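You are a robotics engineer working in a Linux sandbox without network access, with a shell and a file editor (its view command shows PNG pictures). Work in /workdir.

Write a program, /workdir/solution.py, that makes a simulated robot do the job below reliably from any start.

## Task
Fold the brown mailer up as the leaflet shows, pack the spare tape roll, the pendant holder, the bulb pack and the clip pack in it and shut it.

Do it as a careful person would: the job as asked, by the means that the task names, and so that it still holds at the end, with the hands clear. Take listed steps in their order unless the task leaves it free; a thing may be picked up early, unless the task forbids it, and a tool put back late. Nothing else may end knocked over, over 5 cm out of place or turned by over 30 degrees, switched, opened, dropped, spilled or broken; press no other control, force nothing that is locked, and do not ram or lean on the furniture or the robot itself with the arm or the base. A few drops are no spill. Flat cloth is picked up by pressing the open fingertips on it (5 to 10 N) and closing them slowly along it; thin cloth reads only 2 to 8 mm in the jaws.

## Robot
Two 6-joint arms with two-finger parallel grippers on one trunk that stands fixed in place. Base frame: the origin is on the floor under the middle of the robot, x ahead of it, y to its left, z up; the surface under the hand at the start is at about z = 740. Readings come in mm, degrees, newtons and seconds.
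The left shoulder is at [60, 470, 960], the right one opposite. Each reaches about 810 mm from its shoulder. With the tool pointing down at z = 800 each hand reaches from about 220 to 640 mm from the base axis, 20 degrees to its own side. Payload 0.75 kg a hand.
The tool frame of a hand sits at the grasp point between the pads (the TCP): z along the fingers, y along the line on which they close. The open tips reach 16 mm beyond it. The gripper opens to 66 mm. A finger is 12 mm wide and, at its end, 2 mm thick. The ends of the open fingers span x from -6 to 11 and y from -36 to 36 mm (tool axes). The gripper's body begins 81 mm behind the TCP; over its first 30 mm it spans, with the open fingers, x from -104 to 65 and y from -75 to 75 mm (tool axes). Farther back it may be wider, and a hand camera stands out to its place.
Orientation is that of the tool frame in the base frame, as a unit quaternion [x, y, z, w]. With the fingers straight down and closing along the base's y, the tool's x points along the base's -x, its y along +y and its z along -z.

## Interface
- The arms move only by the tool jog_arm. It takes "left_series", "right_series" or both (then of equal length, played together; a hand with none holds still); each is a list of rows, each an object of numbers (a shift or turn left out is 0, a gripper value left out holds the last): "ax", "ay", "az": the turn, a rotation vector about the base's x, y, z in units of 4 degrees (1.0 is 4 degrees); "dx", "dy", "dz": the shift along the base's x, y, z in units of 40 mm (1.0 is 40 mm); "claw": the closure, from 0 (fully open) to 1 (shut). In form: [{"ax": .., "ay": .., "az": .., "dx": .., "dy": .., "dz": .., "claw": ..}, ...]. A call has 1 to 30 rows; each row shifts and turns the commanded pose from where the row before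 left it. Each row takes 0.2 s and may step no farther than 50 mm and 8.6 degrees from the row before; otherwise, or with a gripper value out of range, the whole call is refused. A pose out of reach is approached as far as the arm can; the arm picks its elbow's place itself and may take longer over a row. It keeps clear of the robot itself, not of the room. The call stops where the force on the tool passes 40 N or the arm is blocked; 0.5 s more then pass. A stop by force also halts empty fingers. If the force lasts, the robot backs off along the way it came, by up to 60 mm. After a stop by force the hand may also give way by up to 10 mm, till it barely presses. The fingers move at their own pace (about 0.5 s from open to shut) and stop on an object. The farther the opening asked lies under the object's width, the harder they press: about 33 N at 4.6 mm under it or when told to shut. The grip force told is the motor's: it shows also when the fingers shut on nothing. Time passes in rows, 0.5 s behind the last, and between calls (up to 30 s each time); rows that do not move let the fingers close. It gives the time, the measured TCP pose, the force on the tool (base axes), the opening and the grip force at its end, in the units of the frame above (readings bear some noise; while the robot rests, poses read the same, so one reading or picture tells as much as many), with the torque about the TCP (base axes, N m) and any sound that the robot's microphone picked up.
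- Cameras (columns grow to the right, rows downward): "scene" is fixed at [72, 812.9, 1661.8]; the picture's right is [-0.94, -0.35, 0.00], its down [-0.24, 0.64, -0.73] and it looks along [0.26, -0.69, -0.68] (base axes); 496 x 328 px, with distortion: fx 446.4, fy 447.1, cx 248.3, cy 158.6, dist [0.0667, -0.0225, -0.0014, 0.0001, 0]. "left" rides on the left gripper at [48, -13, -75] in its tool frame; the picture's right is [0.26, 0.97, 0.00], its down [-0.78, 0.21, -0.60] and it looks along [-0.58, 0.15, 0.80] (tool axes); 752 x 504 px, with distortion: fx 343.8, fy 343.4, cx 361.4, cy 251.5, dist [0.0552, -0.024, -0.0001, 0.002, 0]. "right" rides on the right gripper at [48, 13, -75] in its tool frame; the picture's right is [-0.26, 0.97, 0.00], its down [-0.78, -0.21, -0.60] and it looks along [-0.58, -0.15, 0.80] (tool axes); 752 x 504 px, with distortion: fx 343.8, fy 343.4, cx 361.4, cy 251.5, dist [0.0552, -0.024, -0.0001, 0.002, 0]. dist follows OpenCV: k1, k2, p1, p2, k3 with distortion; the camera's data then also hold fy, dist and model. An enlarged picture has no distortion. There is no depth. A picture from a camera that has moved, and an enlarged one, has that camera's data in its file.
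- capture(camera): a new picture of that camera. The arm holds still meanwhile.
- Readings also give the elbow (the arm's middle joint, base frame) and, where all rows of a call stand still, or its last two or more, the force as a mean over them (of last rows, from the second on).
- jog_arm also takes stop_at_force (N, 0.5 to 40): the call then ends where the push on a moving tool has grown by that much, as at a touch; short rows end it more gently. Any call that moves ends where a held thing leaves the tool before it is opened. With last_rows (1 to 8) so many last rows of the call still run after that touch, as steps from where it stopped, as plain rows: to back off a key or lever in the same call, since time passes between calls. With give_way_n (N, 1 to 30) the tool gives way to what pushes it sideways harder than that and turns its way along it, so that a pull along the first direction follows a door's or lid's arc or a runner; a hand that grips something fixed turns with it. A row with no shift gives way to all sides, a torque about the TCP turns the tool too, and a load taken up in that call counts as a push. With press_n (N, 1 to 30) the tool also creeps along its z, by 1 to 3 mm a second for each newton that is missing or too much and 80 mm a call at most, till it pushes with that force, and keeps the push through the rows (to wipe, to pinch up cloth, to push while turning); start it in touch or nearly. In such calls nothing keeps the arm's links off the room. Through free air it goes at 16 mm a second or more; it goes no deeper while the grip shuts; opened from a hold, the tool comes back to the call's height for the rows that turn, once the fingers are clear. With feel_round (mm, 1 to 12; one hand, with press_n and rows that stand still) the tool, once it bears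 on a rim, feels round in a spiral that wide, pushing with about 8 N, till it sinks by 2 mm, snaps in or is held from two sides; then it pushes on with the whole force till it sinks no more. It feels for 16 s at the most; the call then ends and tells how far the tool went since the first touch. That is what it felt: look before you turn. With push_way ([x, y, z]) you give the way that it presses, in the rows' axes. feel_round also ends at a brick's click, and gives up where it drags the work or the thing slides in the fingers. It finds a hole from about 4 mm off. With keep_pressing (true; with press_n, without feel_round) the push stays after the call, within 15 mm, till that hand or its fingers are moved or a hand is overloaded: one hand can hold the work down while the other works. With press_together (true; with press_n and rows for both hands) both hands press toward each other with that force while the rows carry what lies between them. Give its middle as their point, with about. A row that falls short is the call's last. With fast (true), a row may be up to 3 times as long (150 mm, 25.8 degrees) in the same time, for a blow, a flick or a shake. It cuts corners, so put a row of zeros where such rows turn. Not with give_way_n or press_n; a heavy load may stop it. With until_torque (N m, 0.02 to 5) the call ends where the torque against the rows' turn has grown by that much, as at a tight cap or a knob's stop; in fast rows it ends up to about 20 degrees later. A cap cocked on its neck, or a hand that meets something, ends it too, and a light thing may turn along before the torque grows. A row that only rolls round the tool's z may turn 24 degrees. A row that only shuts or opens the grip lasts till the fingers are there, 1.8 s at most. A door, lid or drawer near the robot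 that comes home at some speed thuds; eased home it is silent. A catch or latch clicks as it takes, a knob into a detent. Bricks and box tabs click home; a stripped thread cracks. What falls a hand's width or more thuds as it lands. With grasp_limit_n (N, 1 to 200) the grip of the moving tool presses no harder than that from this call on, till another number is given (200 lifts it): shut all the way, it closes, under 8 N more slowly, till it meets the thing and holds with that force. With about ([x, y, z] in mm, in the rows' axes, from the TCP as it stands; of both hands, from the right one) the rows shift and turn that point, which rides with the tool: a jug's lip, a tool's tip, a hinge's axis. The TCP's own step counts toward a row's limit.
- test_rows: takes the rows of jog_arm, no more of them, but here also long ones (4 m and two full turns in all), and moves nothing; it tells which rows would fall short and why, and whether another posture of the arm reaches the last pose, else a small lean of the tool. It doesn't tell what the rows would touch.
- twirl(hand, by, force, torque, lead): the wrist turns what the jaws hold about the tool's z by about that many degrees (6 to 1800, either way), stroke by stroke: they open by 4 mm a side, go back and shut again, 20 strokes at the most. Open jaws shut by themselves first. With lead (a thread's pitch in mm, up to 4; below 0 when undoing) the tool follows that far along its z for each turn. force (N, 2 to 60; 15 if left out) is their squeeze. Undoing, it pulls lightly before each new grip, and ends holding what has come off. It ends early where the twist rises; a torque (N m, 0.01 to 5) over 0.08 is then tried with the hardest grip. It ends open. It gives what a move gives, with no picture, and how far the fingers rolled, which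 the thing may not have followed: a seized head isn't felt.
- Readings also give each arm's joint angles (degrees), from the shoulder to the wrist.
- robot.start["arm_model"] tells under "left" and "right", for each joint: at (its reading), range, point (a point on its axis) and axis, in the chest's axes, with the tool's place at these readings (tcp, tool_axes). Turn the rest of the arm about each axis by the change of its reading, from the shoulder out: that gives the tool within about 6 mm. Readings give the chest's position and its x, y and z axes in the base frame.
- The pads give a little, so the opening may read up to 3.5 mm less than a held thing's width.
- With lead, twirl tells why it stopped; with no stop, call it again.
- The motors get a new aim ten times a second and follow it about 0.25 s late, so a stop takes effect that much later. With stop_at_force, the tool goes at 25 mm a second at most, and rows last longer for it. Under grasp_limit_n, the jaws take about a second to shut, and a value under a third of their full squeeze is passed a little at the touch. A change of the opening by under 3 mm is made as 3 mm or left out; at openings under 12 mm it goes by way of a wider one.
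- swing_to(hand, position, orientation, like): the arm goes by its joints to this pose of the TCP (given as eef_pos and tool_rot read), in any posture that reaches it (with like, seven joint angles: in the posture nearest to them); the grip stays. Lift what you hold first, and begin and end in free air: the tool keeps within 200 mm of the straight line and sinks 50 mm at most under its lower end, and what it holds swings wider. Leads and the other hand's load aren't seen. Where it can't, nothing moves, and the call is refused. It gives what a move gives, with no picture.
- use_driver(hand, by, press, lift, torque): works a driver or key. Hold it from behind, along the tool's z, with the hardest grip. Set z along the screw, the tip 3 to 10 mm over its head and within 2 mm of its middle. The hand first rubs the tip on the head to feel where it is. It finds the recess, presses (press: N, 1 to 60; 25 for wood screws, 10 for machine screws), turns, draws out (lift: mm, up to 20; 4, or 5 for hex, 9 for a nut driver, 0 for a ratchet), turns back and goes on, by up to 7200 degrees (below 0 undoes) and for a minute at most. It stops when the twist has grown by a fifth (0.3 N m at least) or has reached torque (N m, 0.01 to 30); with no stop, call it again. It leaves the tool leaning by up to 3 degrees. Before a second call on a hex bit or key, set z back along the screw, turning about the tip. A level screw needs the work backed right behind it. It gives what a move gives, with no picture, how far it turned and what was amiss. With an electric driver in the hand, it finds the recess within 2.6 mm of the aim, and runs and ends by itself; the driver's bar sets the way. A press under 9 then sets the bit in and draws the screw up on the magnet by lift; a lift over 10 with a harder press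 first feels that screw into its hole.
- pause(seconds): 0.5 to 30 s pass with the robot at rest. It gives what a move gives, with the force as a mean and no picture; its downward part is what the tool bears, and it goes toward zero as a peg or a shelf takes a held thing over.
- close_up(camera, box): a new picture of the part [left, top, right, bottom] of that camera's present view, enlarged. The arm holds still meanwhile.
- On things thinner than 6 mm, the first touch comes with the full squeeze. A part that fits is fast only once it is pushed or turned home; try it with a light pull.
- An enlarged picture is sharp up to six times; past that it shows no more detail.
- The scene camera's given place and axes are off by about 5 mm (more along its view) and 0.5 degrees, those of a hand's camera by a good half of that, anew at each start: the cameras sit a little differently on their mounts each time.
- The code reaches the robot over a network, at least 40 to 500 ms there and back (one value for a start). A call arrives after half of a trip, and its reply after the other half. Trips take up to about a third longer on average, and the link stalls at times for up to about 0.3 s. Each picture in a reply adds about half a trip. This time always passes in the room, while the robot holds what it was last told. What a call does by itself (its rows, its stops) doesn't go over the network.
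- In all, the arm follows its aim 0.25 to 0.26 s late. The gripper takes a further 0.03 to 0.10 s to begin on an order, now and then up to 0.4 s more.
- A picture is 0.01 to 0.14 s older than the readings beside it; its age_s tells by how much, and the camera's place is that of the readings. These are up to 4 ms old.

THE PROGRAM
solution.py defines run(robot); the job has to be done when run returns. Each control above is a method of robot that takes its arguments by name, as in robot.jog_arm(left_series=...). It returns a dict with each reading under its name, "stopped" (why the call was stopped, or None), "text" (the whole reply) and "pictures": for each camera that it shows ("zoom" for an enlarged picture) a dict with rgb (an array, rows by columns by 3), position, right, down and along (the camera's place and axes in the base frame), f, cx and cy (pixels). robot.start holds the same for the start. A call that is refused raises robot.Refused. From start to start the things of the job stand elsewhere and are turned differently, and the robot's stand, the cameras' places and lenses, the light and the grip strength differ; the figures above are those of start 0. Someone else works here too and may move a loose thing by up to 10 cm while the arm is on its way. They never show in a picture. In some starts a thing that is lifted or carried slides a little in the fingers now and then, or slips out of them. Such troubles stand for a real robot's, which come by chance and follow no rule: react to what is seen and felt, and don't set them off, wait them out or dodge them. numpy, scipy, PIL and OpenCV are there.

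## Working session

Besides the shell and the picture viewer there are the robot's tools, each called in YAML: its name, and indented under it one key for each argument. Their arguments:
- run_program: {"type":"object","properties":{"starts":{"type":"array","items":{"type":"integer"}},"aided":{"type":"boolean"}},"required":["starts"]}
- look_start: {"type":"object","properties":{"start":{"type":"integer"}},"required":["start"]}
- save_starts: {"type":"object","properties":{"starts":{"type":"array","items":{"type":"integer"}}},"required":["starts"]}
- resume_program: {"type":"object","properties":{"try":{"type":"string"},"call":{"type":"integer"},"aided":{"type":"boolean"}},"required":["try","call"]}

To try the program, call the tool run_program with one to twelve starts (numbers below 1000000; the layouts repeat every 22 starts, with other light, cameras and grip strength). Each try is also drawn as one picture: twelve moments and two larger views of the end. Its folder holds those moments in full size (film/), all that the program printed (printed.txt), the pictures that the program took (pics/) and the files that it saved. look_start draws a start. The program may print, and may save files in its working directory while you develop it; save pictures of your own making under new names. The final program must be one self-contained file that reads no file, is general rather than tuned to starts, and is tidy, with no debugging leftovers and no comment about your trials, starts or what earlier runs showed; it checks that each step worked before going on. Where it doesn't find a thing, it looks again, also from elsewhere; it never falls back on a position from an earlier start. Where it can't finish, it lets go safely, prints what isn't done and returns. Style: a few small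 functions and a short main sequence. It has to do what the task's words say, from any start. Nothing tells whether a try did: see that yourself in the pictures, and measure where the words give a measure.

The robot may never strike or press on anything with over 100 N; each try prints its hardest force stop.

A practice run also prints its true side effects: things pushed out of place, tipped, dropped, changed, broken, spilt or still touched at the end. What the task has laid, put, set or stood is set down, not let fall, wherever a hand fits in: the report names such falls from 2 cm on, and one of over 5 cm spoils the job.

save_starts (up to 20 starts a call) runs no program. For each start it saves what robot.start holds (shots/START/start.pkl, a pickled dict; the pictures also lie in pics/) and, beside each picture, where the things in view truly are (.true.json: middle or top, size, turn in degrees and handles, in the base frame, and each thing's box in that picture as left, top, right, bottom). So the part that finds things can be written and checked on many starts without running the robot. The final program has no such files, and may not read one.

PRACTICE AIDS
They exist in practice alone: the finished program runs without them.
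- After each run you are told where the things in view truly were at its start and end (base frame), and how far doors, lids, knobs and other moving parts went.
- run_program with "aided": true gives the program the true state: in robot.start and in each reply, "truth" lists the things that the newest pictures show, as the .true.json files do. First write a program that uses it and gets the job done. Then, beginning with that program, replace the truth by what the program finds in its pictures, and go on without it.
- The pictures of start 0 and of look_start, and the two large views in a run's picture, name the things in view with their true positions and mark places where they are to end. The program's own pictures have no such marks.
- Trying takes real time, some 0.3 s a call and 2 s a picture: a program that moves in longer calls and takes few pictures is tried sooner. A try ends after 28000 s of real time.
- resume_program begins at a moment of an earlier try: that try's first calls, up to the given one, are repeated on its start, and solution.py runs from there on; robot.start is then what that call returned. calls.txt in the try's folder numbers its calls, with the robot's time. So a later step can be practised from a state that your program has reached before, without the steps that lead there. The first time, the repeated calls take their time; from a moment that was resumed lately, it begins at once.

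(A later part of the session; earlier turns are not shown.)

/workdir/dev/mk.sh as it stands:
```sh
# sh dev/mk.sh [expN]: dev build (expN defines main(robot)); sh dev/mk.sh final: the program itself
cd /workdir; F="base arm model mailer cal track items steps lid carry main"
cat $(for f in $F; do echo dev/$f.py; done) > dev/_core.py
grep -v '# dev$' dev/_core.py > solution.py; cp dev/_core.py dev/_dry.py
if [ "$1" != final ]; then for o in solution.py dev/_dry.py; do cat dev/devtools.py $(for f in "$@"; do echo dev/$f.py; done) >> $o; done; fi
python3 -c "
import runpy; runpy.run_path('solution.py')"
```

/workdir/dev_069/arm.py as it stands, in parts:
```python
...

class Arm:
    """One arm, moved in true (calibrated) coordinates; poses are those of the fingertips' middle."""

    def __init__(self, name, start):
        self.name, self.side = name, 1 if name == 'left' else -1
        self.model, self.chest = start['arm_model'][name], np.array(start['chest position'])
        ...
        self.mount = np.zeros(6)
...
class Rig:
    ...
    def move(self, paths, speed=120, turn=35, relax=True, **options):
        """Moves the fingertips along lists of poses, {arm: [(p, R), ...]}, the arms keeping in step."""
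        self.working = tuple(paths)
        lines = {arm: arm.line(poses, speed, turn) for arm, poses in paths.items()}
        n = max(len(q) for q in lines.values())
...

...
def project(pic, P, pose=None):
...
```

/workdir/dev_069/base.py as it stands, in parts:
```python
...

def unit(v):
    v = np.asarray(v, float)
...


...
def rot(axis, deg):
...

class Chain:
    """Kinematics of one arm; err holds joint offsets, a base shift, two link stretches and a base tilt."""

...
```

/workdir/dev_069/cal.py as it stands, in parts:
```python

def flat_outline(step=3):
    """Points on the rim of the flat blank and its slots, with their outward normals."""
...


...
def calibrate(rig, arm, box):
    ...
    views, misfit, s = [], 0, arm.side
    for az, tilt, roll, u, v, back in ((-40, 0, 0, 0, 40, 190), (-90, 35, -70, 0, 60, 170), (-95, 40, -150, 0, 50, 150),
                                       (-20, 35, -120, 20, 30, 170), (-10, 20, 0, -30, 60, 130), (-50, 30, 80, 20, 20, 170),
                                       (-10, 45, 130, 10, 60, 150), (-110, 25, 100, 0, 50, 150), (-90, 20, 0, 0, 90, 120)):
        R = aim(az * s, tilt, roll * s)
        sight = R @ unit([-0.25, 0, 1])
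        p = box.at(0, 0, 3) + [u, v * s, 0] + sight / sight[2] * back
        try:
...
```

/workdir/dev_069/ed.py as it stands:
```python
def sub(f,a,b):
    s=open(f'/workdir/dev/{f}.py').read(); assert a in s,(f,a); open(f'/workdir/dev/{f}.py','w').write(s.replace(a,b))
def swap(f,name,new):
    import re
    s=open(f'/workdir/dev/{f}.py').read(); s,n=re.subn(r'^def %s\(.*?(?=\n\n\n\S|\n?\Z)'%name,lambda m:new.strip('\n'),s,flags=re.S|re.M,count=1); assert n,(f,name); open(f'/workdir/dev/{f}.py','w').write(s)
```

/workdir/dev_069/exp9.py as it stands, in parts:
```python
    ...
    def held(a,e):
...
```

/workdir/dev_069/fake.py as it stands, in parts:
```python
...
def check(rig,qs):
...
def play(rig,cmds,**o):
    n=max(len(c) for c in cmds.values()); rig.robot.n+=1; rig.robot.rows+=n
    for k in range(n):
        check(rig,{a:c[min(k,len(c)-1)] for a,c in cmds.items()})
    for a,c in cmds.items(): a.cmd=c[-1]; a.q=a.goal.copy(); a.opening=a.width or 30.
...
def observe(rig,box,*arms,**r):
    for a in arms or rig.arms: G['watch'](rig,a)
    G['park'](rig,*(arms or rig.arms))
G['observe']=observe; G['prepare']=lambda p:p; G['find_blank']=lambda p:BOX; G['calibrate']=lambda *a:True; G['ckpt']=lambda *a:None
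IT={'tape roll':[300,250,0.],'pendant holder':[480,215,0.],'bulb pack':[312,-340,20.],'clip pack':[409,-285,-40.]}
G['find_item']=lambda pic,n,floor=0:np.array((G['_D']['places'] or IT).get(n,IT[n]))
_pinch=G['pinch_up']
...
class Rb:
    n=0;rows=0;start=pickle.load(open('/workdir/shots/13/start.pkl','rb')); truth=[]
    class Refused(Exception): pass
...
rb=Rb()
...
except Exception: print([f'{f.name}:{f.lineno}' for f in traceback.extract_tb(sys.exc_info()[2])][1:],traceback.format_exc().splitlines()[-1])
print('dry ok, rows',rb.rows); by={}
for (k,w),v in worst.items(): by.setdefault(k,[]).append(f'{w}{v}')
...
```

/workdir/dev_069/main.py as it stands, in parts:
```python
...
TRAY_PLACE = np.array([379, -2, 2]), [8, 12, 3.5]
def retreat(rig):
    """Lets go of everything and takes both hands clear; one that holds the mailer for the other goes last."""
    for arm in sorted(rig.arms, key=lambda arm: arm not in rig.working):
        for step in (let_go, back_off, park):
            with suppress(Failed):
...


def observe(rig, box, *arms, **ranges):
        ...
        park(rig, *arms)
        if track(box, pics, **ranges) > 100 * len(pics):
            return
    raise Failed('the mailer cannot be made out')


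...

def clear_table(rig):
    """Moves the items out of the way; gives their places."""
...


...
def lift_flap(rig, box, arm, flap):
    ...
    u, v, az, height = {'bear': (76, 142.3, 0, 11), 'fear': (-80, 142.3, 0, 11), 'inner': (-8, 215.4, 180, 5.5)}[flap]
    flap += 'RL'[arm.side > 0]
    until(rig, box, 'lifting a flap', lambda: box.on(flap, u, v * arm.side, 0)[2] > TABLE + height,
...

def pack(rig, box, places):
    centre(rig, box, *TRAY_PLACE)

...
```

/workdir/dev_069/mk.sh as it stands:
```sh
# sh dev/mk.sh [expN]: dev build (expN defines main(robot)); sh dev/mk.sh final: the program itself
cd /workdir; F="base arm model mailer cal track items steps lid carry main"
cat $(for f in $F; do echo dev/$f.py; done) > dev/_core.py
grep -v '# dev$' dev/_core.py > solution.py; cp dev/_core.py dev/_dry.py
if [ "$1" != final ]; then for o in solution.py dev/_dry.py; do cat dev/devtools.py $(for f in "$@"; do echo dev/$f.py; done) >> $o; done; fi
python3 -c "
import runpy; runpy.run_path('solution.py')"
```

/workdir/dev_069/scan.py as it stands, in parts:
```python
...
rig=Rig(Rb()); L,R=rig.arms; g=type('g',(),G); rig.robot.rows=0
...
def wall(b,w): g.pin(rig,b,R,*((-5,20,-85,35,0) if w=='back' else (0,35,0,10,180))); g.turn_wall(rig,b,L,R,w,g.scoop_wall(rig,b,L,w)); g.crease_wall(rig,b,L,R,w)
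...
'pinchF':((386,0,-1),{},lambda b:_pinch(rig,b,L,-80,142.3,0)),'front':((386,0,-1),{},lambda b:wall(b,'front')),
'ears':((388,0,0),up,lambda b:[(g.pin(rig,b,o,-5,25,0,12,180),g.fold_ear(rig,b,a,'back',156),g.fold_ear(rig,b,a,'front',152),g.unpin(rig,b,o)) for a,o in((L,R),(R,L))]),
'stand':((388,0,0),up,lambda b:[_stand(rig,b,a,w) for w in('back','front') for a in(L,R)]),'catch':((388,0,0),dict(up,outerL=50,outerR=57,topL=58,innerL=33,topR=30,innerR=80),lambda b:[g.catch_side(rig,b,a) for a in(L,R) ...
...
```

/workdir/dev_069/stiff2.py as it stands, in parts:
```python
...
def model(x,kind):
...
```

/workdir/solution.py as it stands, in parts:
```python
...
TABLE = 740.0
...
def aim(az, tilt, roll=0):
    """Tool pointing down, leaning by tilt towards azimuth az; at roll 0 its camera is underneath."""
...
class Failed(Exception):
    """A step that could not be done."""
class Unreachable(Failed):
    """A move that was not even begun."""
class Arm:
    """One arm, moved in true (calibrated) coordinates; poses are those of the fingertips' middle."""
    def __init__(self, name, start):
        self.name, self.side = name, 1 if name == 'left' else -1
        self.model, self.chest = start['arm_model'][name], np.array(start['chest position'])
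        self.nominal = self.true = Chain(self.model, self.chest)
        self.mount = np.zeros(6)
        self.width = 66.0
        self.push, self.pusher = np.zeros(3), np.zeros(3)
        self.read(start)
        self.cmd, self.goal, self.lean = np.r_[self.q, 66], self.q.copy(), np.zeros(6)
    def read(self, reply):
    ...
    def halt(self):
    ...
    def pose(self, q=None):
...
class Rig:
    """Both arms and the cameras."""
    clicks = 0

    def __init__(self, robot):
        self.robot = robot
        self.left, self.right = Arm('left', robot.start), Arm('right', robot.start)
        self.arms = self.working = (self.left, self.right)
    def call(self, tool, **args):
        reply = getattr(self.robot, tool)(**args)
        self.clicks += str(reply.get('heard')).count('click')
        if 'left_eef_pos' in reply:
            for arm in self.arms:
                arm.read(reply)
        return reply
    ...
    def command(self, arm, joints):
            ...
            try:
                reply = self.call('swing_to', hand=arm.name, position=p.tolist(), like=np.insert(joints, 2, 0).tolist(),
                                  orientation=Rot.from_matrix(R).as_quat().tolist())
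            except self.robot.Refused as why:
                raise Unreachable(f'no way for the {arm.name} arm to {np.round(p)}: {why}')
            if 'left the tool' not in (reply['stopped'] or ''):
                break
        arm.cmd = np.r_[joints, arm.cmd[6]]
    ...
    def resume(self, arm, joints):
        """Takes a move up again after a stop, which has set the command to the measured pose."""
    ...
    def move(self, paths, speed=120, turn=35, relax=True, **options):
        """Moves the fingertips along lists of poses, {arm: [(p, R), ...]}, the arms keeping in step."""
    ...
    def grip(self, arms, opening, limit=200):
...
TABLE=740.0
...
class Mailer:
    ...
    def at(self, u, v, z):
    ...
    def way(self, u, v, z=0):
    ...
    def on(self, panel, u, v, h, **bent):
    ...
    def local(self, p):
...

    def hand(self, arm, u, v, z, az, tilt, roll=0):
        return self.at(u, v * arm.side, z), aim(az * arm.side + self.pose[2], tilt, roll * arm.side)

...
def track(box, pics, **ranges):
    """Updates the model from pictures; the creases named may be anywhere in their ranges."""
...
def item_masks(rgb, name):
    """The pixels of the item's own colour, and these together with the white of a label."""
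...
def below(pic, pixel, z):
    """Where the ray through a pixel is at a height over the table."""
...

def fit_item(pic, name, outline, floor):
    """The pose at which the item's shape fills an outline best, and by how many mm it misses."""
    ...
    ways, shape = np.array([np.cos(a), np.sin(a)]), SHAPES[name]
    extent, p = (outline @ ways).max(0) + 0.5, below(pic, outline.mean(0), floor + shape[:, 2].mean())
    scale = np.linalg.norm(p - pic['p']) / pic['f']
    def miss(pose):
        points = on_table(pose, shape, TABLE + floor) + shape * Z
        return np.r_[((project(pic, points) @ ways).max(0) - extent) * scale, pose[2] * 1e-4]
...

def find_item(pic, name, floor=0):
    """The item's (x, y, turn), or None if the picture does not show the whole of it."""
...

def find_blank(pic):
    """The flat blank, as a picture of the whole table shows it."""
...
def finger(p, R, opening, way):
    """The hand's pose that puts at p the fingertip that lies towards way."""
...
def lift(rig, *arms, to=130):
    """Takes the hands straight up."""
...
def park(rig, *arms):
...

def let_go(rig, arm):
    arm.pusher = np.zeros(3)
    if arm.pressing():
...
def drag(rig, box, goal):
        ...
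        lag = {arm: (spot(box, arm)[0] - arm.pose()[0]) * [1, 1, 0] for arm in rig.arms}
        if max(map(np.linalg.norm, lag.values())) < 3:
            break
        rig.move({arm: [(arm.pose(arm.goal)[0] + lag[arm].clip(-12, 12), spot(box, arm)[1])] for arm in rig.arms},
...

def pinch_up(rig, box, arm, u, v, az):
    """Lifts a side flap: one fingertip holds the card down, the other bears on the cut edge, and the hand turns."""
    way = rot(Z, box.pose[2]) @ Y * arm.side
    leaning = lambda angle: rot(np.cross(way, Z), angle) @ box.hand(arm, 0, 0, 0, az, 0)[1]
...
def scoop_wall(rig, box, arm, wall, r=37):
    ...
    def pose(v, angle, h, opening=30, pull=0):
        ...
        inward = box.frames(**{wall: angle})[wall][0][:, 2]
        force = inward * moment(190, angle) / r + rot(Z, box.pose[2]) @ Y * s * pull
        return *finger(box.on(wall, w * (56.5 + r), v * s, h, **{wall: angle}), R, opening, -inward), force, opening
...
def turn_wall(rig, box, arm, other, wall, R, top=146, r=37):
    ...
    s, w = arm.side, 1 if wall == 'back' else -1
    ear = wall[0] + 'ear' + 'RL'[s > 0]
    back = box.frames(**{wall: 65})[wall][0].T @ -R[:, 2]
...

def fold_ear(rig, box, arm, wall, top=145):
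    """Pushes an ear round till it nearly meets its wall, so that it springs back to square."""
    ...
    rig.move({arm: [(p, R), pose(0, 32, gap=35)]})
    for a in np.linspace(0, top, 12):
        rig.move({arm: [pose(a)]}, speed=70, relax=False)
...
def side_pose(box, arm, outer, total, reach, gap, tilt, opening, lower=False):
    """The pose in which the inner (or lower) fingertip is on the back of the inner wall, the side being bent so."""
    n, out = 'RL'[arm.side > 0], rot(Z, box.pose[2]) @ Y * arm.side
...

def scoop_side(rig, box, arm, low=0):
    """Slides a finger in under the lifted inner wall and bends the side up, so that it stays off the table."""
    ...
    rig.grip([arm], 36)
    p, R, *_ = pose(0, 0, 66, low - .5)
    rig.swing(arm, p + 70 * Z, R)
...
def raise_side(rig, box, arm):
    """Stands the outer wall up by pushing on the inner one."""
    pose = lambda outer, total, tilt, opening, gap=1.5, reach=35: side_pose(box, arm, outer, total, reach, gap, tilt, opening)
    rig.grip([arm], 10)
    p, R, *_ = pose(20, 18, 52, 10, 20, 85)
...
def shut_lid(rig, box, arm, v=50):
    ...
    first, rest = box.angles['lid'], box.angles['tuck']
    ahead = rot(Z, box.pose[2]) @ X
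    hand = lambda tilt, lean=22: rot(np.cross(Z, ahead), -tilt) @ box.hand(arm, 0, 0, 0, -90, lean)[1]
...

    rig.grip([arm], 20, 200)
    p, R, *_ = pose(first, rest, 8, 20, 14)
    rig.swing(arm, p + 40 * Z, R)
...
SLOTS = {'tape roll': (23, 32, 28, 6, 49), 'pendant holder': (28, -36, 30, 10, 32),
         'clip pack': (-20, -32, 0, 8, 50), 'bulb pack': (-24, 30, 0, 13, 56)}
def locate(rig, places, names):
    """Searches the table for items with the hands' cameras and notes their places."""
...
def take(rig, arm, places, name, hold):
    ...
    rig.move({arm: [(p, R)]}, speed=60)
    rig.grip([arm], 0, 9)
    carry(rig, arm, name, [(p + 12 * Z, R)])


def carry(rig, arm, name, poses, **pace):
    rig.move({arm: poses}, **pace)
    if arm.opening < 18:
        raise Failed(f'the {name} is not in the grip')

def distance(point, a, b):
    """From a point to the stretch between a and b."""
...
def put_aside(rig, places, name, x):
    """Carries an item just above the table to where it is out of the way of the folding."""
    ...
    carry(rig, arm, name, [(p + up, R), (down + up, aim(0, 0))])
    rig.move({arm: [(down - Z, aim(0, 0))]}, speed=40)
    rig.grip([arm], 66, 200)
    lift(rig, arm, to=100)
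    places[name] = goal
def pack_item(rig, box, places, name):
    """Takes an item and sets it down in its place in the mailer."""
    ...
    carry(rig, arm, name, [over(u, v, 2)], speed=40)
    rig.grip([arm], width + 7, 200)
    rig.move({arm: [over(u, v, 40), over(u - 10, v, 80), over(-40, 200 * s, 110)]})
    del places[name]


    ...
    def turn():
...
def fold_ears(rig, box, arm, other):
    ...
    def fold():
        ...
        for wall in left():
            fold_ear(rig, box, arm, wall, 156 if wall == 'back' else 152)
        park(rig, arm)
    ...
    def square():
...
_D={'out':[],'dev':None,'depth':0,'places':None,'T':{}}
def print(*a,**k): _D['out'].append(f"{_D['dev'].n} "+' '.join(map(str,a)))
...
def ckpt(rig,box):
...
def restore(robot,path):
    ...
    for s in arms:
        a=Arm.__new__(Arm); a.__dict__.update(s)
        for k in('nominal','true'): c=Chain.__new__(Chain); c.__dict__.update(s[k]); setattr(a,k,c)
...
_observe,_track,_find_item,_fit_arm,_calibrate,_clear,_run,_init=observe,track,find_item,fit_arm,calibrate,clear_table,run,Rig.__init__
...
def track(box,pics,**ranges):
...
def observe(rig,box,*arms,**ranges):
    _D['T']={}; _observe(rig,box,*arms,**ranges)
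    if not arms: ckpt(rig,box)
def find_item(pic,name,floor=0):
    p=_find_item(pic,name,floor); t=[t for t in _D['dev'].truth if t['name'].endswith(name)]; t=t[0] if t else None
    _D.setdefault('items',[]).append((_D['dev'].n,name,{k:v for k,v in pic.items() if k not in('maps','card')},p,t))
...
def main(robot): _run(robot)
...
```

```bash
cd /workdir; cat > dev/model.py <<'E'


# ---------------------------------------------------------------- the mailer
# On the blank, u runs from the front wall towards the lid and v to the left, both from the middle of the base.
# Panels that come in pairs end in L or R; 'bear' and 'fear' are the ears of the back and the front wall.

def mirror(points):
    return [(u, -v) for u, v in points[::-1]]


def both(points):
    return points + mirror(points)


def blank_panels():
    """For each panel: the one it hangs on, a point of their crease, the way out from there, and its outline."""
    notch = [(-114.5 + 10.5 * np.sin(a), 10.5 * np.cos(a)) for a in np.radians([60, 30, 0])]
    corner = [(254 + 22 * np.sin(a), 56 + 22 * np.cos(a)) for a in np.linspace(0, np.pi / 2, 5)]
    panels = {'base': (None, (0, 0), (1, 0), both([(-56.5, 93.4), (56.5, 93.4)])),
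              'front': ('base', (-56.5, 0), (-1, 0), both(notch + [(-114.5, 91), (-56.5, 91)]) + [(-104, 0)]),
              'back': ('base', (56.5, 0), (1, 0), both([(56.5, 91), (114.5, 91)])),
              'lid': ('back', (114.5, 0), (1, 0), both([(114.5, 83.3), (225.5, 83.3)])),
              'tuck': ('lid', (224.2, 0), (1, 0), both([(224.2, 78)] + corner))}
    outer = [(-56.5, 93.4), (-58, 101), (-58, 152.7), (58, 152.7), (58, 101), (56.5, 93.4)]
    top = [(-54, 151.4), (-54, 158.4), (54, 158.4), (54, 151.4)]
    inner = [(17.5, 215.4), (19.5, 218.4), (37.5, 218.4), (39.5, 215.4), (51, 215.4), (54, 158.4)]
    ear = [(59.7, 90), (59.7, 138.5), (63.5, 142.3), (97.3, 142.3), (111, 117.5), (112.7, 90)]
    wing = [(117.5, 82.1), (119, 90), (122.5, 98), (128, 105.5), (135, 113), (148, 123), (163, 132), (201.5, 132),
            (218.5, 82.1)]
    opposite = lambda points: [(-u, v) for u, v in points[::-1]]
    for s, n in ((1, 'L'), (-1, 'R')):
        for name, parent, crease, outline in (('outer', 'base', 93.4, outer), ('top', 'outer' + n, 151.4, top),
                                              ('inner', 'top' + n, 158.4, opposite(inner) + inner),
                                              ('bear', 'back', 90, ear), ('fear', 'front', 90, opposite(ear)),
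                                              ('wing', 'lid', 82.1, wing)):
            panels[name + n] = parent, (0, crease * s), (0, s), outline if s > 0 else mirror(outline)
    return panels


PANELS = blank_panels()


def on_table(pose, uv, z=TABLE + 3):
    """Points of a thing that lies at pose (x, y, turn), in the room."""
    c, s = np.cos(np.radians(pose[2])), np.sin(np.radians(pose[2]))
    return np.c_[pose[0] + c * uv[:, 0] - s * uv[:, 1], pose[1] + s * uv[:, 0] + c * uv[:, 1], np.full(len(uv), z)]
E
cat > /tmp/e.py <<'E'
import sys,re; sys.path.insert(0,'/workdir/dev')
from ed import *
s=open('/workdir/dev/cal.py').read(); s=re.sub(r'def on_table\(.*?\n\n\n','',s,count=1,flags=re.S); open('/workdir/dev/cal.py','w').write(s)
# arm
sub('arm','''        self.name, self.side = name, 1 if name == 'left' else -1
''','''        self.name = name
        self.side, self.letter = (1, 'L') if name == 'left' else (-1, 'R')
''')
sub('arm','''        self.mount = np.zeros(6)
        self.width = 66.0
        self.push, self.pusher = np.zeros(3), np.zeros(3)
''','''        self.mount = np.zeros(6)                            # how far the camera is off its given place
        self.width, self.source = 66.0, None                # the opening asked for; where a held item was taken
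        self.push, self.pusher = np.zeros(3), np.zeros(3)   # the force to exert; where, from the fingertips' middle
''')
for f in ('steps','lid','main','carry'):
    s=open(f'/workdir/dev/{f}.py').read(); open(f'/workdir/dev/{f}.py','w').write(s.replace("'RL'[arm.side > 0]","arm.letter").replace("'RL'[s > 0]","arm.letter"))
sub('arm','''    """Both arms and the cameras."""
    clicks = 0
''','''    """Both arms and the cameras."""
''')
sub('arm',"        self.robot = robot\n","        self.robot, self.clicks = robot, 0\n")
sub('arm','''        reply = getattr(self.robot, tool)(**args)
''','''        try:
            reply = getattr(self.robot, tool)(**args)
        except self.robot.Refused as why:
            raise Unreachable(f'{tool} was refused: {why}')
''')
sub('arm','''            try:
                reply = self.call('swing_to', hand=arm.name, position=p.tolist(), like=np.insert(joints, 2, 0).tolist(),
                                  orientation=Rot.from_matrix(R).as_quat().tolist())
            except self.robot.Refused as why:
                raise Unreachable(f'no way for the {arm.name} arm to {np.round(p)}: {why}')
''','''            reply = self.call('swing_to', hand=arm.name, position=p.tolist(), like=np.insert(joints, 2, 0).tolist(),
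                              orientation=Rot.from_matrix(R).as_quat().tolist())
''')
# drag: only the rigid part of the lag is made up for
sub('steps','''        if max(map(np.linalg.norm, lag.values())) < 3:
''','''        slipped = box.way(0, 1) * ((lag[rig.left] - lag[rig.right]) @ box.way(0, 1)) / 2
        lag = {arm: lag[arm] - slipped * arm.side for arm in rig.arms}
        if max(map(np.linalg.norm, lag.values())) < 3:
''')
sub('steps','''def let_go(rig, arm):
    arm.pusher''','''def put_back(rig, arm):
    """Sets an item that is still in the grip down where it was taken."""
    source, arm.source = arm.source, None
    if source and arm.opening > 18:
        arm.halt()
        rig.resume(arm, arm.cmd[:6])
        lift(rig, arm, to=95)
        rig.move({arm: [(np.r_[source[0][:2], TABLE + 95], source[1]), source]})


def let_go(rig, arm):
    """Lifts fingers that press, or else stops pushing and opens them a little."""
    arm.pusher''')
sub('main','(let_go, back_off, park)','(put_back, let_go, back_off, park)')
sub('carry','''    rig.grip([arm], 0, 9)
''','''    rig.grip([arm], 0, 9)
    arm.source = p, R
''')
sub('carry','''def distance(''','''def release(rig, arm, opening):
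    arm.source = None
    rig.grip([arm], opening, 200)


def distance(''')
sub('carry','''    rig.move({arm: [(down - Z, aim(0, 0))]}, speed=40)
    rig.grip([arm], 66, 200)
''','''    rig.move({arm: [(down - Z, aim(0, 0))]}, speed=40)
    release(rig, arm, 66)
''')
sub('carry','rig.grip([arm], width + 7, 200)','release(rig, arm, width + 7)')
sub('carry','    del places[name]\n','')
sub('carry','''def carry(rig, arm, name, poses, **pace):
''','''def carry(rig, arm, name, poses, **pace):
    """Moves an item and makes sure that it is still held."""
''')
sub('items','fit_item(pic, name, outline, floor)','fit_item(pic, name, outline)')
sub('items','floor + shape[:, 2].mean()','shape[:, 2].mean()')
sub('items','TABLE + floor)','TABLE)')
sub('items','def find_item(pic, name, floor=0)','def find_item(pic, name)')
sub('items','''def find_blank(''','''def shows_inside(pic, box, name):
    """Whether the item is seen through the opening of the mailer."""
    own = cv2.morphologyEx(np.uint8(item_masks(pic['rgb'], name)[0]), cv2.MORPH_OPEN, np.ones((3, 3)))
    _, _, stats, centres = cv2.connectedComponentsWithStats(own)
    areas = stats[1:, 4] * (np.linalg.norm(pic['p'] - box.at(0, 0, 20)) / pic['f']) ** 2
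    return any(150 < area < 4000 and (np.abs(box.local(below(pic, centre, 58))[:2]) < [53, 83]).all()
               for area, centre in zip(areas, centres[1:]))


def find_blank(''')
sub('devtools','def find_item(pic,name,floor=0):\n    p=_find_item(pic,name,floor)','def find_item(pic,name):\n    p=_find_item(pic,name)')
sub('devtools',"""    _D['T']={}; _observe(rig,box,*arms,**ranges)
    if not arms: ckpt(rig,box)
""","""    _D['T']={}; pics=_observe(rig,box,*arms,**ranges)
    if not arms: ckpt(rig,box)
    return pics
""")
sub('devtools',"a=Arm.__new__(Arm); a.__dict__.update(s)","a=Arm.__new__(Arm); a.source=None; a.letter='RL'[s['side']>0]; a.__dict__.update(s)")
sub('main','''        if track(box, pics, **ranges) > 100 * len(pics):
            return
''','''        if track(box, pics, **ranges) > 100 * len(pics):
            return pics
''')
swap('main','until','''
def attempt(rig, what, step):
    """Tries a step and tells whether it went through; after a mishap the hands are taken clear."""
    try:
        step()
    except Failed as why:
        print(f'{what}: {why}')
        retreat(rig)
        return False
    return True


def until(rig, box, what, done, step, tries=3, **ranges):
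    """Does a step, and again if need be, till the pictures show its result."""
    for _ in range(tries):
        if done():
            return
        attempt(rig, what, step)
        observe(rig, box, **ranges)
    if not done():
        raise Failed(what)
''')
s=open('/workdir/dev/main.py').read(); s=re.sub(r'def handle\(.*?\n\n\n','',s,count=1,flags=re.S); open('/workdir/dev/main.py','w').write(s)
swap('main','clear_table','''
def clear_away(rig, places, name, x):
    """Puts an item aside; after a mishap it is looked for anew."""
    for _ in range(4):
        if attempt(rig, f'moving the {name}', lambda: put_aside(rig, places, name, x)):
            return
        locate(rig, places, [name])
    raise Failed(f'moving the {name}')


def clear_table(rig):
    """Moves the items out of the way, the outer ones first; gives their places."""
    places = {}
    locate(rig, places, SLOTS)
    for s in (1, -1):
        names = sorted((name for name in places if places[name][1] * s > 0), key=lambda name: places[name][0])
        for k, name in sorted(enumerate(names), key=lambda entry: -abs(places[entry[1]][1])):
            clear_away(rig, places, name, 370 + 115 * k)
    park(rig, *rig.arms)
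    return places
''')
swap('main','pack','''
def pack(rig, box, places, name):
    """Packs an item. One camera has to show it inside, after a mishap both; if not, it is looked for anew."""
    def step():
        if places[name][0] < 355 or abs(places[name][1]) < 400:
            put_aside(rig, places, name, 370)
        pack_item(rig, box, places, name)
        park(rig, *rig.arms)

    for _ in range(4):
        centre(rig, box, *TRAY_PLACE)
        enough = any if attempt(rig, f'packing the {name}', step) else all
        if enough(shows_inside(pic, box, name) for pic in observe(rig, box)):
            del places[name]
            return
        locate(rig, places, [name])
    raise Failed(f'packing the {name}')
''')
sub('main','        pack(rig, box, places)\n','        for name in SLOTS:\n            pack(rig, box, places, name)\n')
E
python3 - <<'E'
import pickle,runpy
old={}; exec('import numpy as np\n'+open('/workdir/dev_069/model.py').read(),old)
new={}; exec('import numpy as np\nTABLE=740.\n'+open('/workdir/dev/model.py').read(),new)
import numpy as np
print(list(old['PANELS'])==list(new['PANELS']), all(np.allclose(old['PANELS'][k][3],new['PANELS'][k][3]) and old['PANELS'][k][:3]==tuple(new['PANELS'][k][:3]) for k in old['PANELS']))
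E
python3 /tmp/e.py; sed -i "s/G\['find_item'\]=lambda pic,n,floor=0/G['shows_inside']=lambda *a:True; G['find_item']=lambda pic,n/; s/^    G\['park'\](rig,\*(arms or rig.arms))/    G['park'](rig,*(arms or rig.arms)); return [0,0]/" dev/fake.py; sh dev/mk.sh final; awk 'length>120{print FILENAME":"FNR": "$0}' solution.py; python3 -m pyflakes solution.py 2>&1 | head
```

```text
True True
solution.py:263:         """Sends joint commands, one list an arm, as rows. Card slipping from between the fingers is no reason to stop."""
solution.py:330:             pic['q'], pic['on_tool'] = arm.q.copy(), (arm.read_R.T @ (pic['position'] - arm.read_p), arm.read_R.T @ axes)
solution.py:525:                                        (-20, 35, -120, 20, 30, 170), (-10, 20, 0, -30, 60, 130), (-50, 30, 80, 20, 20, 170),
solution.py:526:                                        (-10, 45, 130, 10, 60, 150), (-110, 25, 100, 0, 50, 150), (-90, 20, 0, 0, 90, 120)):
solution.py:601:     way *= (np.sign(((project(pic, rim + across) - pixel) * way).sum(1)) / (np.linalg.norm(way, axis=1) + 1e-9))[:, None]
solution.py:613:     warm, red, light = cv2.remap(pic['maps'], at, None, cv2.INTER_LINEAR, borderMode=cv2.BORDER_REPLICATE).transpose(2, 0, 1)
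solution.py:757:     fit = min((least_squares(miss, [*p[:2], yaw], loss='soft_l1') for yaw in ((-60, 0, 60) if 'pack' in name else (0,))),
solution.py:865:     rig.move({arm: [(p - Z, R), (p - Z, R), (p - 2 * Z, R, sideways - force * Z)] for arm, (p, R) in poses.items()}, speed=40, relax=False)
solution.py:903:     rig.move({arm: [(p + Z, R, 0 * Z), (p + box.way(-up / 7, 0, up), R), (p + box.way(-20, 170 * arm.side, up + 30), R)]})
solution.py:944:     rig.move({arm: [pose(138, 0, 2), pose(124, 0, 6), pose(100, 0, 3), pose(80, 3, 1)] + [pose(80, a, 0) for a in np.linspace(8, 65, 7)]},
solution.py:1033:     rig.move({arm: [pose(30, 80, 57), (*pose(22, 80, 47), -4 * Z), pose(22, 80, 47), pose(22, 80, 47)]}, speed=20, relax=False)
solution.py:1050:     return *finger(p, R, opening, out if lower else -out), turn[:, 2] * np.interp(outer + total, [20, 120, 200, 240], [0, 1.2, 1.8, 0]), opening
solution.py:1055:     pose = lambda outer, total, reach=38, gap=1.5: side_pose(box, arm, outer, total, reach, gap, 56 - outer / 3, 36, True)
solution.py:1062:     rig.move({arm: [pose(0, 0, 52, low - .5), pose(0, 0, 40, -2.5), pose(4, 12)] + [pose(a, 12 + a * .6) for a in np.linspace(12, 65, 6)]}, speed=50, relax=False)
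solution.py:1070:     pose = lambda outer, total, tilt, opening, gap=1.5, reach=35: side_pose(box, arm, outer, total, reach, gap, tilt, opening)
solution.py:1075:     rig.move({arm: [pose(20, 18, 52, 10, 20, 72), pose(20, 18, 52, 10, 16), pose(32, 28, 52, 10, 4), pose(50, 40, 50, 30),
solution.py:1085:     poses = [side_pose(box, arm, outer, total, 35, 1.5, tilt, None) for outer, total, tilt in np.linspace(first, last, 6)]
solution.py:1137:     pose = lambda: (box.at(-4, 89.9 * arm.side, 36), rot(rot(Z, box.pose[2]) @ Y, -lean) @ box.hand(arm, 0, 0, 0, -90, 0, -90)[1])
solution.py:1177:     rig.move({arm: [(p, R), pose(0, 12), pose(15, 5)] + [pose(a) for a in np.linspace(30, 90, 5)]}, speed=60, relax=False)
solution.py:1239:     on_lid = lambda lid, tilt, opening, force: (*finger(box.on('lid', 196, v, -3.5, lid=lid), hand(tilt), opening, ahead), -force * Z, opening)
solution.py:1248: LOOKOUTS = ((310, 290, 1050, -8), (430, 270, 1050, -8), (285, 450, 1000, -10), (470, 430, 1000, 0), (380, 110, 1040, -8))
solution.py:1606:         until(rig, box, 'folding a flap of the lid', lambda: box.angles[flap] > least, step, lid=(-15, 45), **{flap: (0, 120)})
python3.13: No module named pyflakes
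```

```bash
cd /workdir; python3 - <<'E'
s=open('dev/fake.py').read()
s=s.replace("    for k in range(n):\n        check(","    rig.robot.sum+=sum(np.abs(np.array(c)).sum() for c in cmds.values())\n    for k in range(n):\n        check(").replace("n=0;rows=0;","n=0;rows=0;sum=0;").replace("print('dry ok, rows',rb.rows)","print('dry ok, rows',rb.rows,'sum',round(rb.sum,2))").replace("rig.robot.n+=1\n    if '-q'","rig.robot.n+=1; rig.robot.sum+=np.abs(q).sum()\n    if '-q'")
open('dev/fake.py','w').write(s)
E
sh dev/mk.sh exp33; python3 dev/fake.py | head -5
cat > /tmp/e.py <<'E'
import sys,re; sys.path.insert(0,'/workdir/dev')
from ed import *
def head(f,title,notes=''):
    s=open(f'/workdir/dev/{f}.py').read(); open(f'/workdir/dev/{f}.py','w').write('\n\n# '+'-'*64+' '+title+'\n'+notes+'\n'+s.lstrip('\n'))
s=open('/workdir/dev/base.py').read(); k=s.index('class Chain:')
s='''"""Folds a mailer up, packs four items in it and shuts it.

The hands' cameras calibrate both arms on the flat blank and then keep a model of the mailer, its place and the angle
of every crease, up to date. Card springs back, so each flap is bent well past square. Every step is checked in new
pictures and done again if need be. The main sequence is at the end. Units: mm, degrees, newtons.
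"""
import re
from contextlib import suppress

import cv2
import numpy as np
from scipy.ndimage import gaussian_filter, map_coordinates
from scipy.optimize import least_squares
from scipy.spatial.transform import Rotation as Rot

X, Y, Z = np.eye(3)
TABLE = 740.0
TIP = np.array([2.9, 0, 16])                            # the middle of the fingertips in the tool frame
JOINTS = [0, 1, 3, 4, 5, 6]                             # the six joints that move, among the seven read
FRICTION = np.array([.18, 1.05, .5, .22, .3, .3])       # dead band of each joint, degrees
STIFFNESS = np.array([43, 265, 227, 10.4, 37, 10.4])    # of each joint, N m a radian


class Failed(Exception):
    """A step that could not be done."""


class Unreachable(Failed):
    """A move that was not even begun."""


'''+s[s.index('def unit(v)'):k]+'# '+'-'*64+' the arms\n\n'+s[k:]
open('/workdir/dev/base.py','w').write(s)
s=open('/workdir/dev/arm.py').read(); open('/workdir/dev/arm.py','w').write('\n\n'+s[s.index('class Arm:'):])
head('cal','calibrating the arms on the flat blank'); head('track','following the mailer in pictures'); head('items','finding things')
head('steps','small moves','# A pose is (place, orientation[, force to exert[, opening]]) of the fingertips\' middle.\n')
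head('lid','folding the lid'); head('carry','moving the items'); head('main','the job')
sub('steps','def pinch_up(','# '+'-'*64+' folding the tray\n\ndef pinch_up(')
sub('arm','"""Sends joint commands, one list an arm, as rows. Card slipping from between the fingers is no reason to stop."""','"""Sends joint commands, one list an arm, as rows. Card sliding out of the fingers is no reason to stop."""')
sub('arm',"            pic['q'], pic['on_tool'] = arm.q.copy(), (arm.read_R.T @ (pic['position'] - arm.read_p), arm.read_R.T @ axes)\n","            pic['q'] = arm.q.copy()\n            pic['on_tool'] = arm.read_R.T @ (pic['position'] - arm.read_p), arm.read_R.T @ axes\n")
s=open('/workdir/dev/cal.py').read(); a=s.index('    for az, tilt, roll, u, v, back in (('); b=s.index('        R = aim(az * s')
s=s[:a]+'    for az, tilt, roll, u, v, back in VIEWPOINTS:\n'+s[b:]
s=s.replace('def flat_outline(','''# azimuth, tilt and roll of the left hand, the spot it looks at (x, y from the blank's middle), its height
VIEWPOINTS = ((-40, 0, 0, 0, 40, 190), (-90, 35, -70, 0, 60, 170), (-95, 40, -150, 0, 50, 150),
              (-20, 35, -120, 20, 30, 170), (-10, 20, 0, -30, 60, 130), (-50, 30, 80, 20, 20, 170),
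              (-10, 45, 130, 10, 60, 150), (-110, 25, 100, 0, 50, 150), (-90, 20, 0, 0, 90, 120))


def flat_outline(''').replace('az, tilt, roll, u, v, back in','az, tilt, roll, x, y, height in').replace('[u, v * s, 0] + sight / sight[2] * back','[x, y * s, 0] + sight / sight[2] * height')
open('/workdir/dev/cal.py','w').write(s)
sub('track',"    way *= (np.sign(((project(pic, rim + across) - pixel) * way).sum(1)) / (np.linalg.norm(way, axis=1) + 1e-9))[:, None]\n","    outwards = np.sign(((project(pic, rim + across) - pixel) * way).sum(1))\n    way *= (outwards / (np.linalg.norm(way, axis=1) + 1e-9))[:, None]\n")
sub('track',"    warm, red, light = cv2.remap(pic['maps'], at, None, cv2.INTER_LINEAR, borderMode=cv2.BORDER_REPLICATE).transpose(2, 0, 1)\n","    samples = cv2.remap(pic['maps'], at, None, cv2.INTER_LINEAR, borderMode=cv2.BORDER_REPLICATE)\n    warm, red, light = samples.transpose(2, 0, 1)\n")
sub('items',"""    fit = min((least_squares(miss, [*p[:2], yaw], loss='soft_l1') for yaw in ((-60, 0, 60) if 'pack' in name else (0,))),
              key=lambda fit: fit.cost)
""","""    turns = (-60, 0, 60) if 'pack' in name else (0,)
    fit = min((least_squares(miss, [*p[:2], turn], loss='soft_l1') for turn in turns), key=lambda fit: fit.cost)
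""")
sub('steps',"for arm, (p, R) in poses.items()}, speed=40, relax=False)","for arm, (p, R) in poses.items()},\n             speed=40, relax=False)")
sub('steps',"(p + box.way(-up / 7, 0, up), R), (p + box.way(-20,","(p + box.way(-up / 7, 0, up), R),\n                    (p + box.way(-20,")
sub('steps',"""    rig.move({arm: [pose(138, 0, 2), pose(124, 0, 6), pose(100, 0, 3), pose(80, 3, 1)] + [pose(80, a, 0) for a in np.linspace(8, 65, 7)]},
             speed=40, relax=False)""","""    under = [pose(138, 0, 2), pose(124, 0, 6), pose(100, 0, 3), pose(80, 3, 1)]
    rig.move({arm: under + [pose(80, a, 0) for a in np.linspace(8, 65, 7)]}, speed=40, relax=False)""")
sub('steps',"pose(22, 80, 47), pose(22, 80, 47)]}, speed=20, relax=False)","pose(22, 80, 47), pose(22, 80, 47)]},\n             speed=20, relax=False)")
sub('steps',"""    return *finger(p, R, opening, out if lower else -out), turn[:, 2] * np.interp(outer + total, [20, 120, 200, 240], [0, 1.2, 1.8, 0]), opening""","""    force = turn[:, 2] * np.interp(outer + total, [20, 120, 200, 240], [0, 1.2, 1.8, 0])
    return *finger(p, R, opening, out if lower else -out), force, opening""")
sub('steps','''    """The pose in which the inner (or lower) fingertip is on the back of the inner wall, the side being bent so."""''','''    """The pose with the inner (or lower) fingertip on the back of the inner wall, the side being bent so.

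    outer is the outer wall's angle, total that of the two creases above it. With no opening given, the other
    fingertip bears on the outer wall.
    """''')
sub('steps',"def scoop_side(rig, box, arm, low=0):","def scoop_side(rig, box, arm):")
sub('steps',"""    pose = lambda outer, total, reach=38, gap=1.5: side_pose(box, arm, outer, total, reach, gap, 56 - outer / 3, 36, True)
""","""    def pose(outer, total, reach=38, gap=1.5):
        return side_pose(box, arm, outer, total, reach, gap, 56 - outer / 3, 36, lower=True)

""")
sub('steps',"pose(0, 0, 66, low - .5)","pose(0, 0, 66, -.5)")
sub('steps',"""    rig.move({arm: [pose(0, 0, 52, low - .5), pose(0, 0, 40, -2.5), pose(4, 12)] + [pose(a, 12 + a * .6) for a in np.linspace(12, 65, 6)]}, speed=50, relax=False)""","""    under = [pose(0, 0, 52, -.5), pose(0, 0, 40, -2.5), pose(4, 12)]
    rig.move({arm: under + [pose(a, 12 + a * .6) for a in np.linspace(12, 65, 6)]}, speed=50, relax=False)""")
sub('steps','''    """Stands the outer wall up by pushing on the inner one."""
    pose = lambda outer, total, tilt, opening, gap=1.5, reach=35: side_pose(box, arm, outer, total, reach, gap, tilt, opening)
''','''    """Stands the outer wall up by pushing on the inner one; gives how far that is rolled."""
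    def pose(outer, total, tilt, opening, gap=1.5, reach=35):
        return side_pose(box, arm, outer, total, reach, gap, tilt, opening)

''')
sub('steps',"""pose(32, 28, 52, 10, 4), pose(50, 40, 50, 30),
                    pose(70""","""pose(32, 28, 52, 10, 4),
                    pose(50, 40, 50, 30), pose(70""")
sub('steps',"1.5, tilt, None) for outer, total, tilt in np.linspace(first, last, 6)]","1.5, tilt, None)\n             for outer, total, tilt in np.linspace(first, last, 6)]")
sub('steps',"""    pose = lambda: (box.at(-4, 89.9 * arm.side, 36), rot(rot(Z, box.pose[2]) @ Y, -lean) @ box.hand(arm, 0, 0, 0, -90, 0, -90)[1])
""","""    def pose():
        p, R = box.hand(arm, -4, 89.9, 36, -90, 0, -90)
        return p, rot(box.way(0, 1), -lean) @ R

""")
sub('lid',"for a in np.linspace(30, 90, 5)]}, speed=60, relax=False)","for a in np.linspace(30, 90, 5)]},\n             speed=60, relax=False)")
sub('lid',"""    on_lid = lambda lid, tilt, opening, force: (*finger(box.on('lid', 196, v, -3.5, lid=lid), hand(tilt), opening, ahead), -force * Z, opening)
""","")
sub('lid',"""    rig.grip([arm], 20, 200)
    p, R, *_ = pose(first, rest, 8""","""    def on_lid(lid, tilt, opening, force):
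        return *finger(box.on('lid', 196, v, -3.5, lid=lid), hand(tilt), opening, ahead), -force * Z, opening

    rig.grip([arm], 20, 200)
    p, R, *_ = pose(first, rest, 8""")
sub('carry',"LOOKOUTS = ((310, 290, 1050, -8), (430, 270, 1050, -8), (285, 450, 1000, -10), (470, 430, 1000, 0), (380, 110, 1040, -8))","# where the left hand looks for items from: x, y, z, tilt\nLOOKOUTS = ((310, 290, 1050, -8), (430, 270, 1050, -8), (285, 450, 1000, -10), (470, 430, 1000, 0),\n            (380, 110, 1040, -8))")
sub('main',"lambda: box.angles[flap] > least, step, lid=(-15, 45)","lambda: box.angles[flap] > least, step,\n              lid=(-15, 45)")
# simpler ways to say the same
sub('steps',"rot(Z, box.pose[2]) @ Y * arm.side","box.way(0, arm.side)")
sub('steps',"rot(Z, box.pose[2]) @ Y * s * pull","box.way(0, s * pull)")
sub('lid',"rot(Z, box.pose[2]) @ X","box.way(1, 0)")
sub('mailer','''    def hand(self, arm, u, v, z, az, tilt, roll=0):
        return self.at(u, v * arm.side, z), aim(az * arm.side + self.pose[2], tilt, roll * arm.side)''','''    def aim(self, arm, az, tilt, roll=0):
        return aim(az * arm.side + self.pose[2], tilt, roll * arm.side)

    def hand(self, arm, u, v, z, *lean):
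        return self.at(u, v * arm.side, z), self.aim(arm, *lean)''')
for f in ('steps','lid'):
    s=open(f'/workdir/dev/{f}.py').read(); s=re.sub(r'box\.hand\(arm, 0, 0, 0, (.*?)\)\[1\]',r'box.aim(arm, \1)',s); open(f'/workdir/dev/{f}.py','w').write(s)
for f in ('steps','lid','carry'):
    s=open(f'/workdir/dev/{f}.py').read(); s=re.sub(r'(rig\.grip\(\[arm\], [^\n]*?), 200\)',r'\1)',s); open(f'/workdir/dev/{f}.py','w').write(s)
sub('steps',"def fold_ear(rig, box, arm, wall, top=145):","def fold_ear(rig, box, arm, wall):")
sub('steps',"np.linspace(0, top, 12)","np.linspace(0, 156 if w > 0 else 152, 12)")
sub('main',"fold_ear(rig, box, arm, wall, 156 if wall == 'back' else 152)","fold_ear(rig, box, arm, wall)")
E
python3 /tmp/e.py; sed -i "s/'back',156)/'back')/; s/'front',152)/'front')/" dev/scan.py; sh dev/mk.sh exp33; python3 dev/fake.py | head -5; sh dev/mk.sh final; awk 'length>120{print FILENAME":"FNR": "$0}' solution.py; wc solution.py
```

```text
FAULT latch
folding the right side: injected
The mailer is folded, packed and shut.
dry ok, rows 1608 sum 651962.68
  scoop_wall:944 lfinger-bearL-4 lfinger-fearL-4
FAULT latch
folding the right side: injected
The mailer is folded, packed and shut.
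dry ok, rows 1608 sum 651962.68
  scoop_wall:976 lfinger-bearL-4 lfinger-fearL-4
 1691 10620 75960 solution.py
```

```bash
cd /workdir
cat > dev/exp36.py <<'E'
_FAULT={}
def _once(key):
    if key in _FAULT: return False
    _FAULT[key]=1; print('FAULT',key); return True
_START=int(re.search(r'start(\d+)',os.getcwd())[1]) if re.search(r'start(\d+)',os.getcwd()) else 100
_carry=carry
def carry(rig,arm,name,poses,**pace):
    _carry(rig,arm,name,poses,**pace)
    if _START==100 and name=='pendant holder' and len(poses)==3 and _once('carry'): raise Failed('injected')
E
sh dev/mk.sh exp36; python3 dev/fake.py | head -8
```

```text
FAULT carry
packing the pendant holder: injected
The mailer is folded, packed and shut.
dry ok, rows 1578 sum 637516.4
  scoop_wall:976 lfinger-bearL-4 lfinger-fearL-4
  crease_wall:1023 lfinger-wingL-10 lfinger-lid-5
  crease_wall:1026 lfinger-wingL0
  drag:906 lbody-wingL-13 lrail-lid-9 lrail-wingL-9 ldummy-wingL-4 lfinger-wingL-9 lfinger-back-4 lfinger-bearL-4 rrail-wingR-1
```

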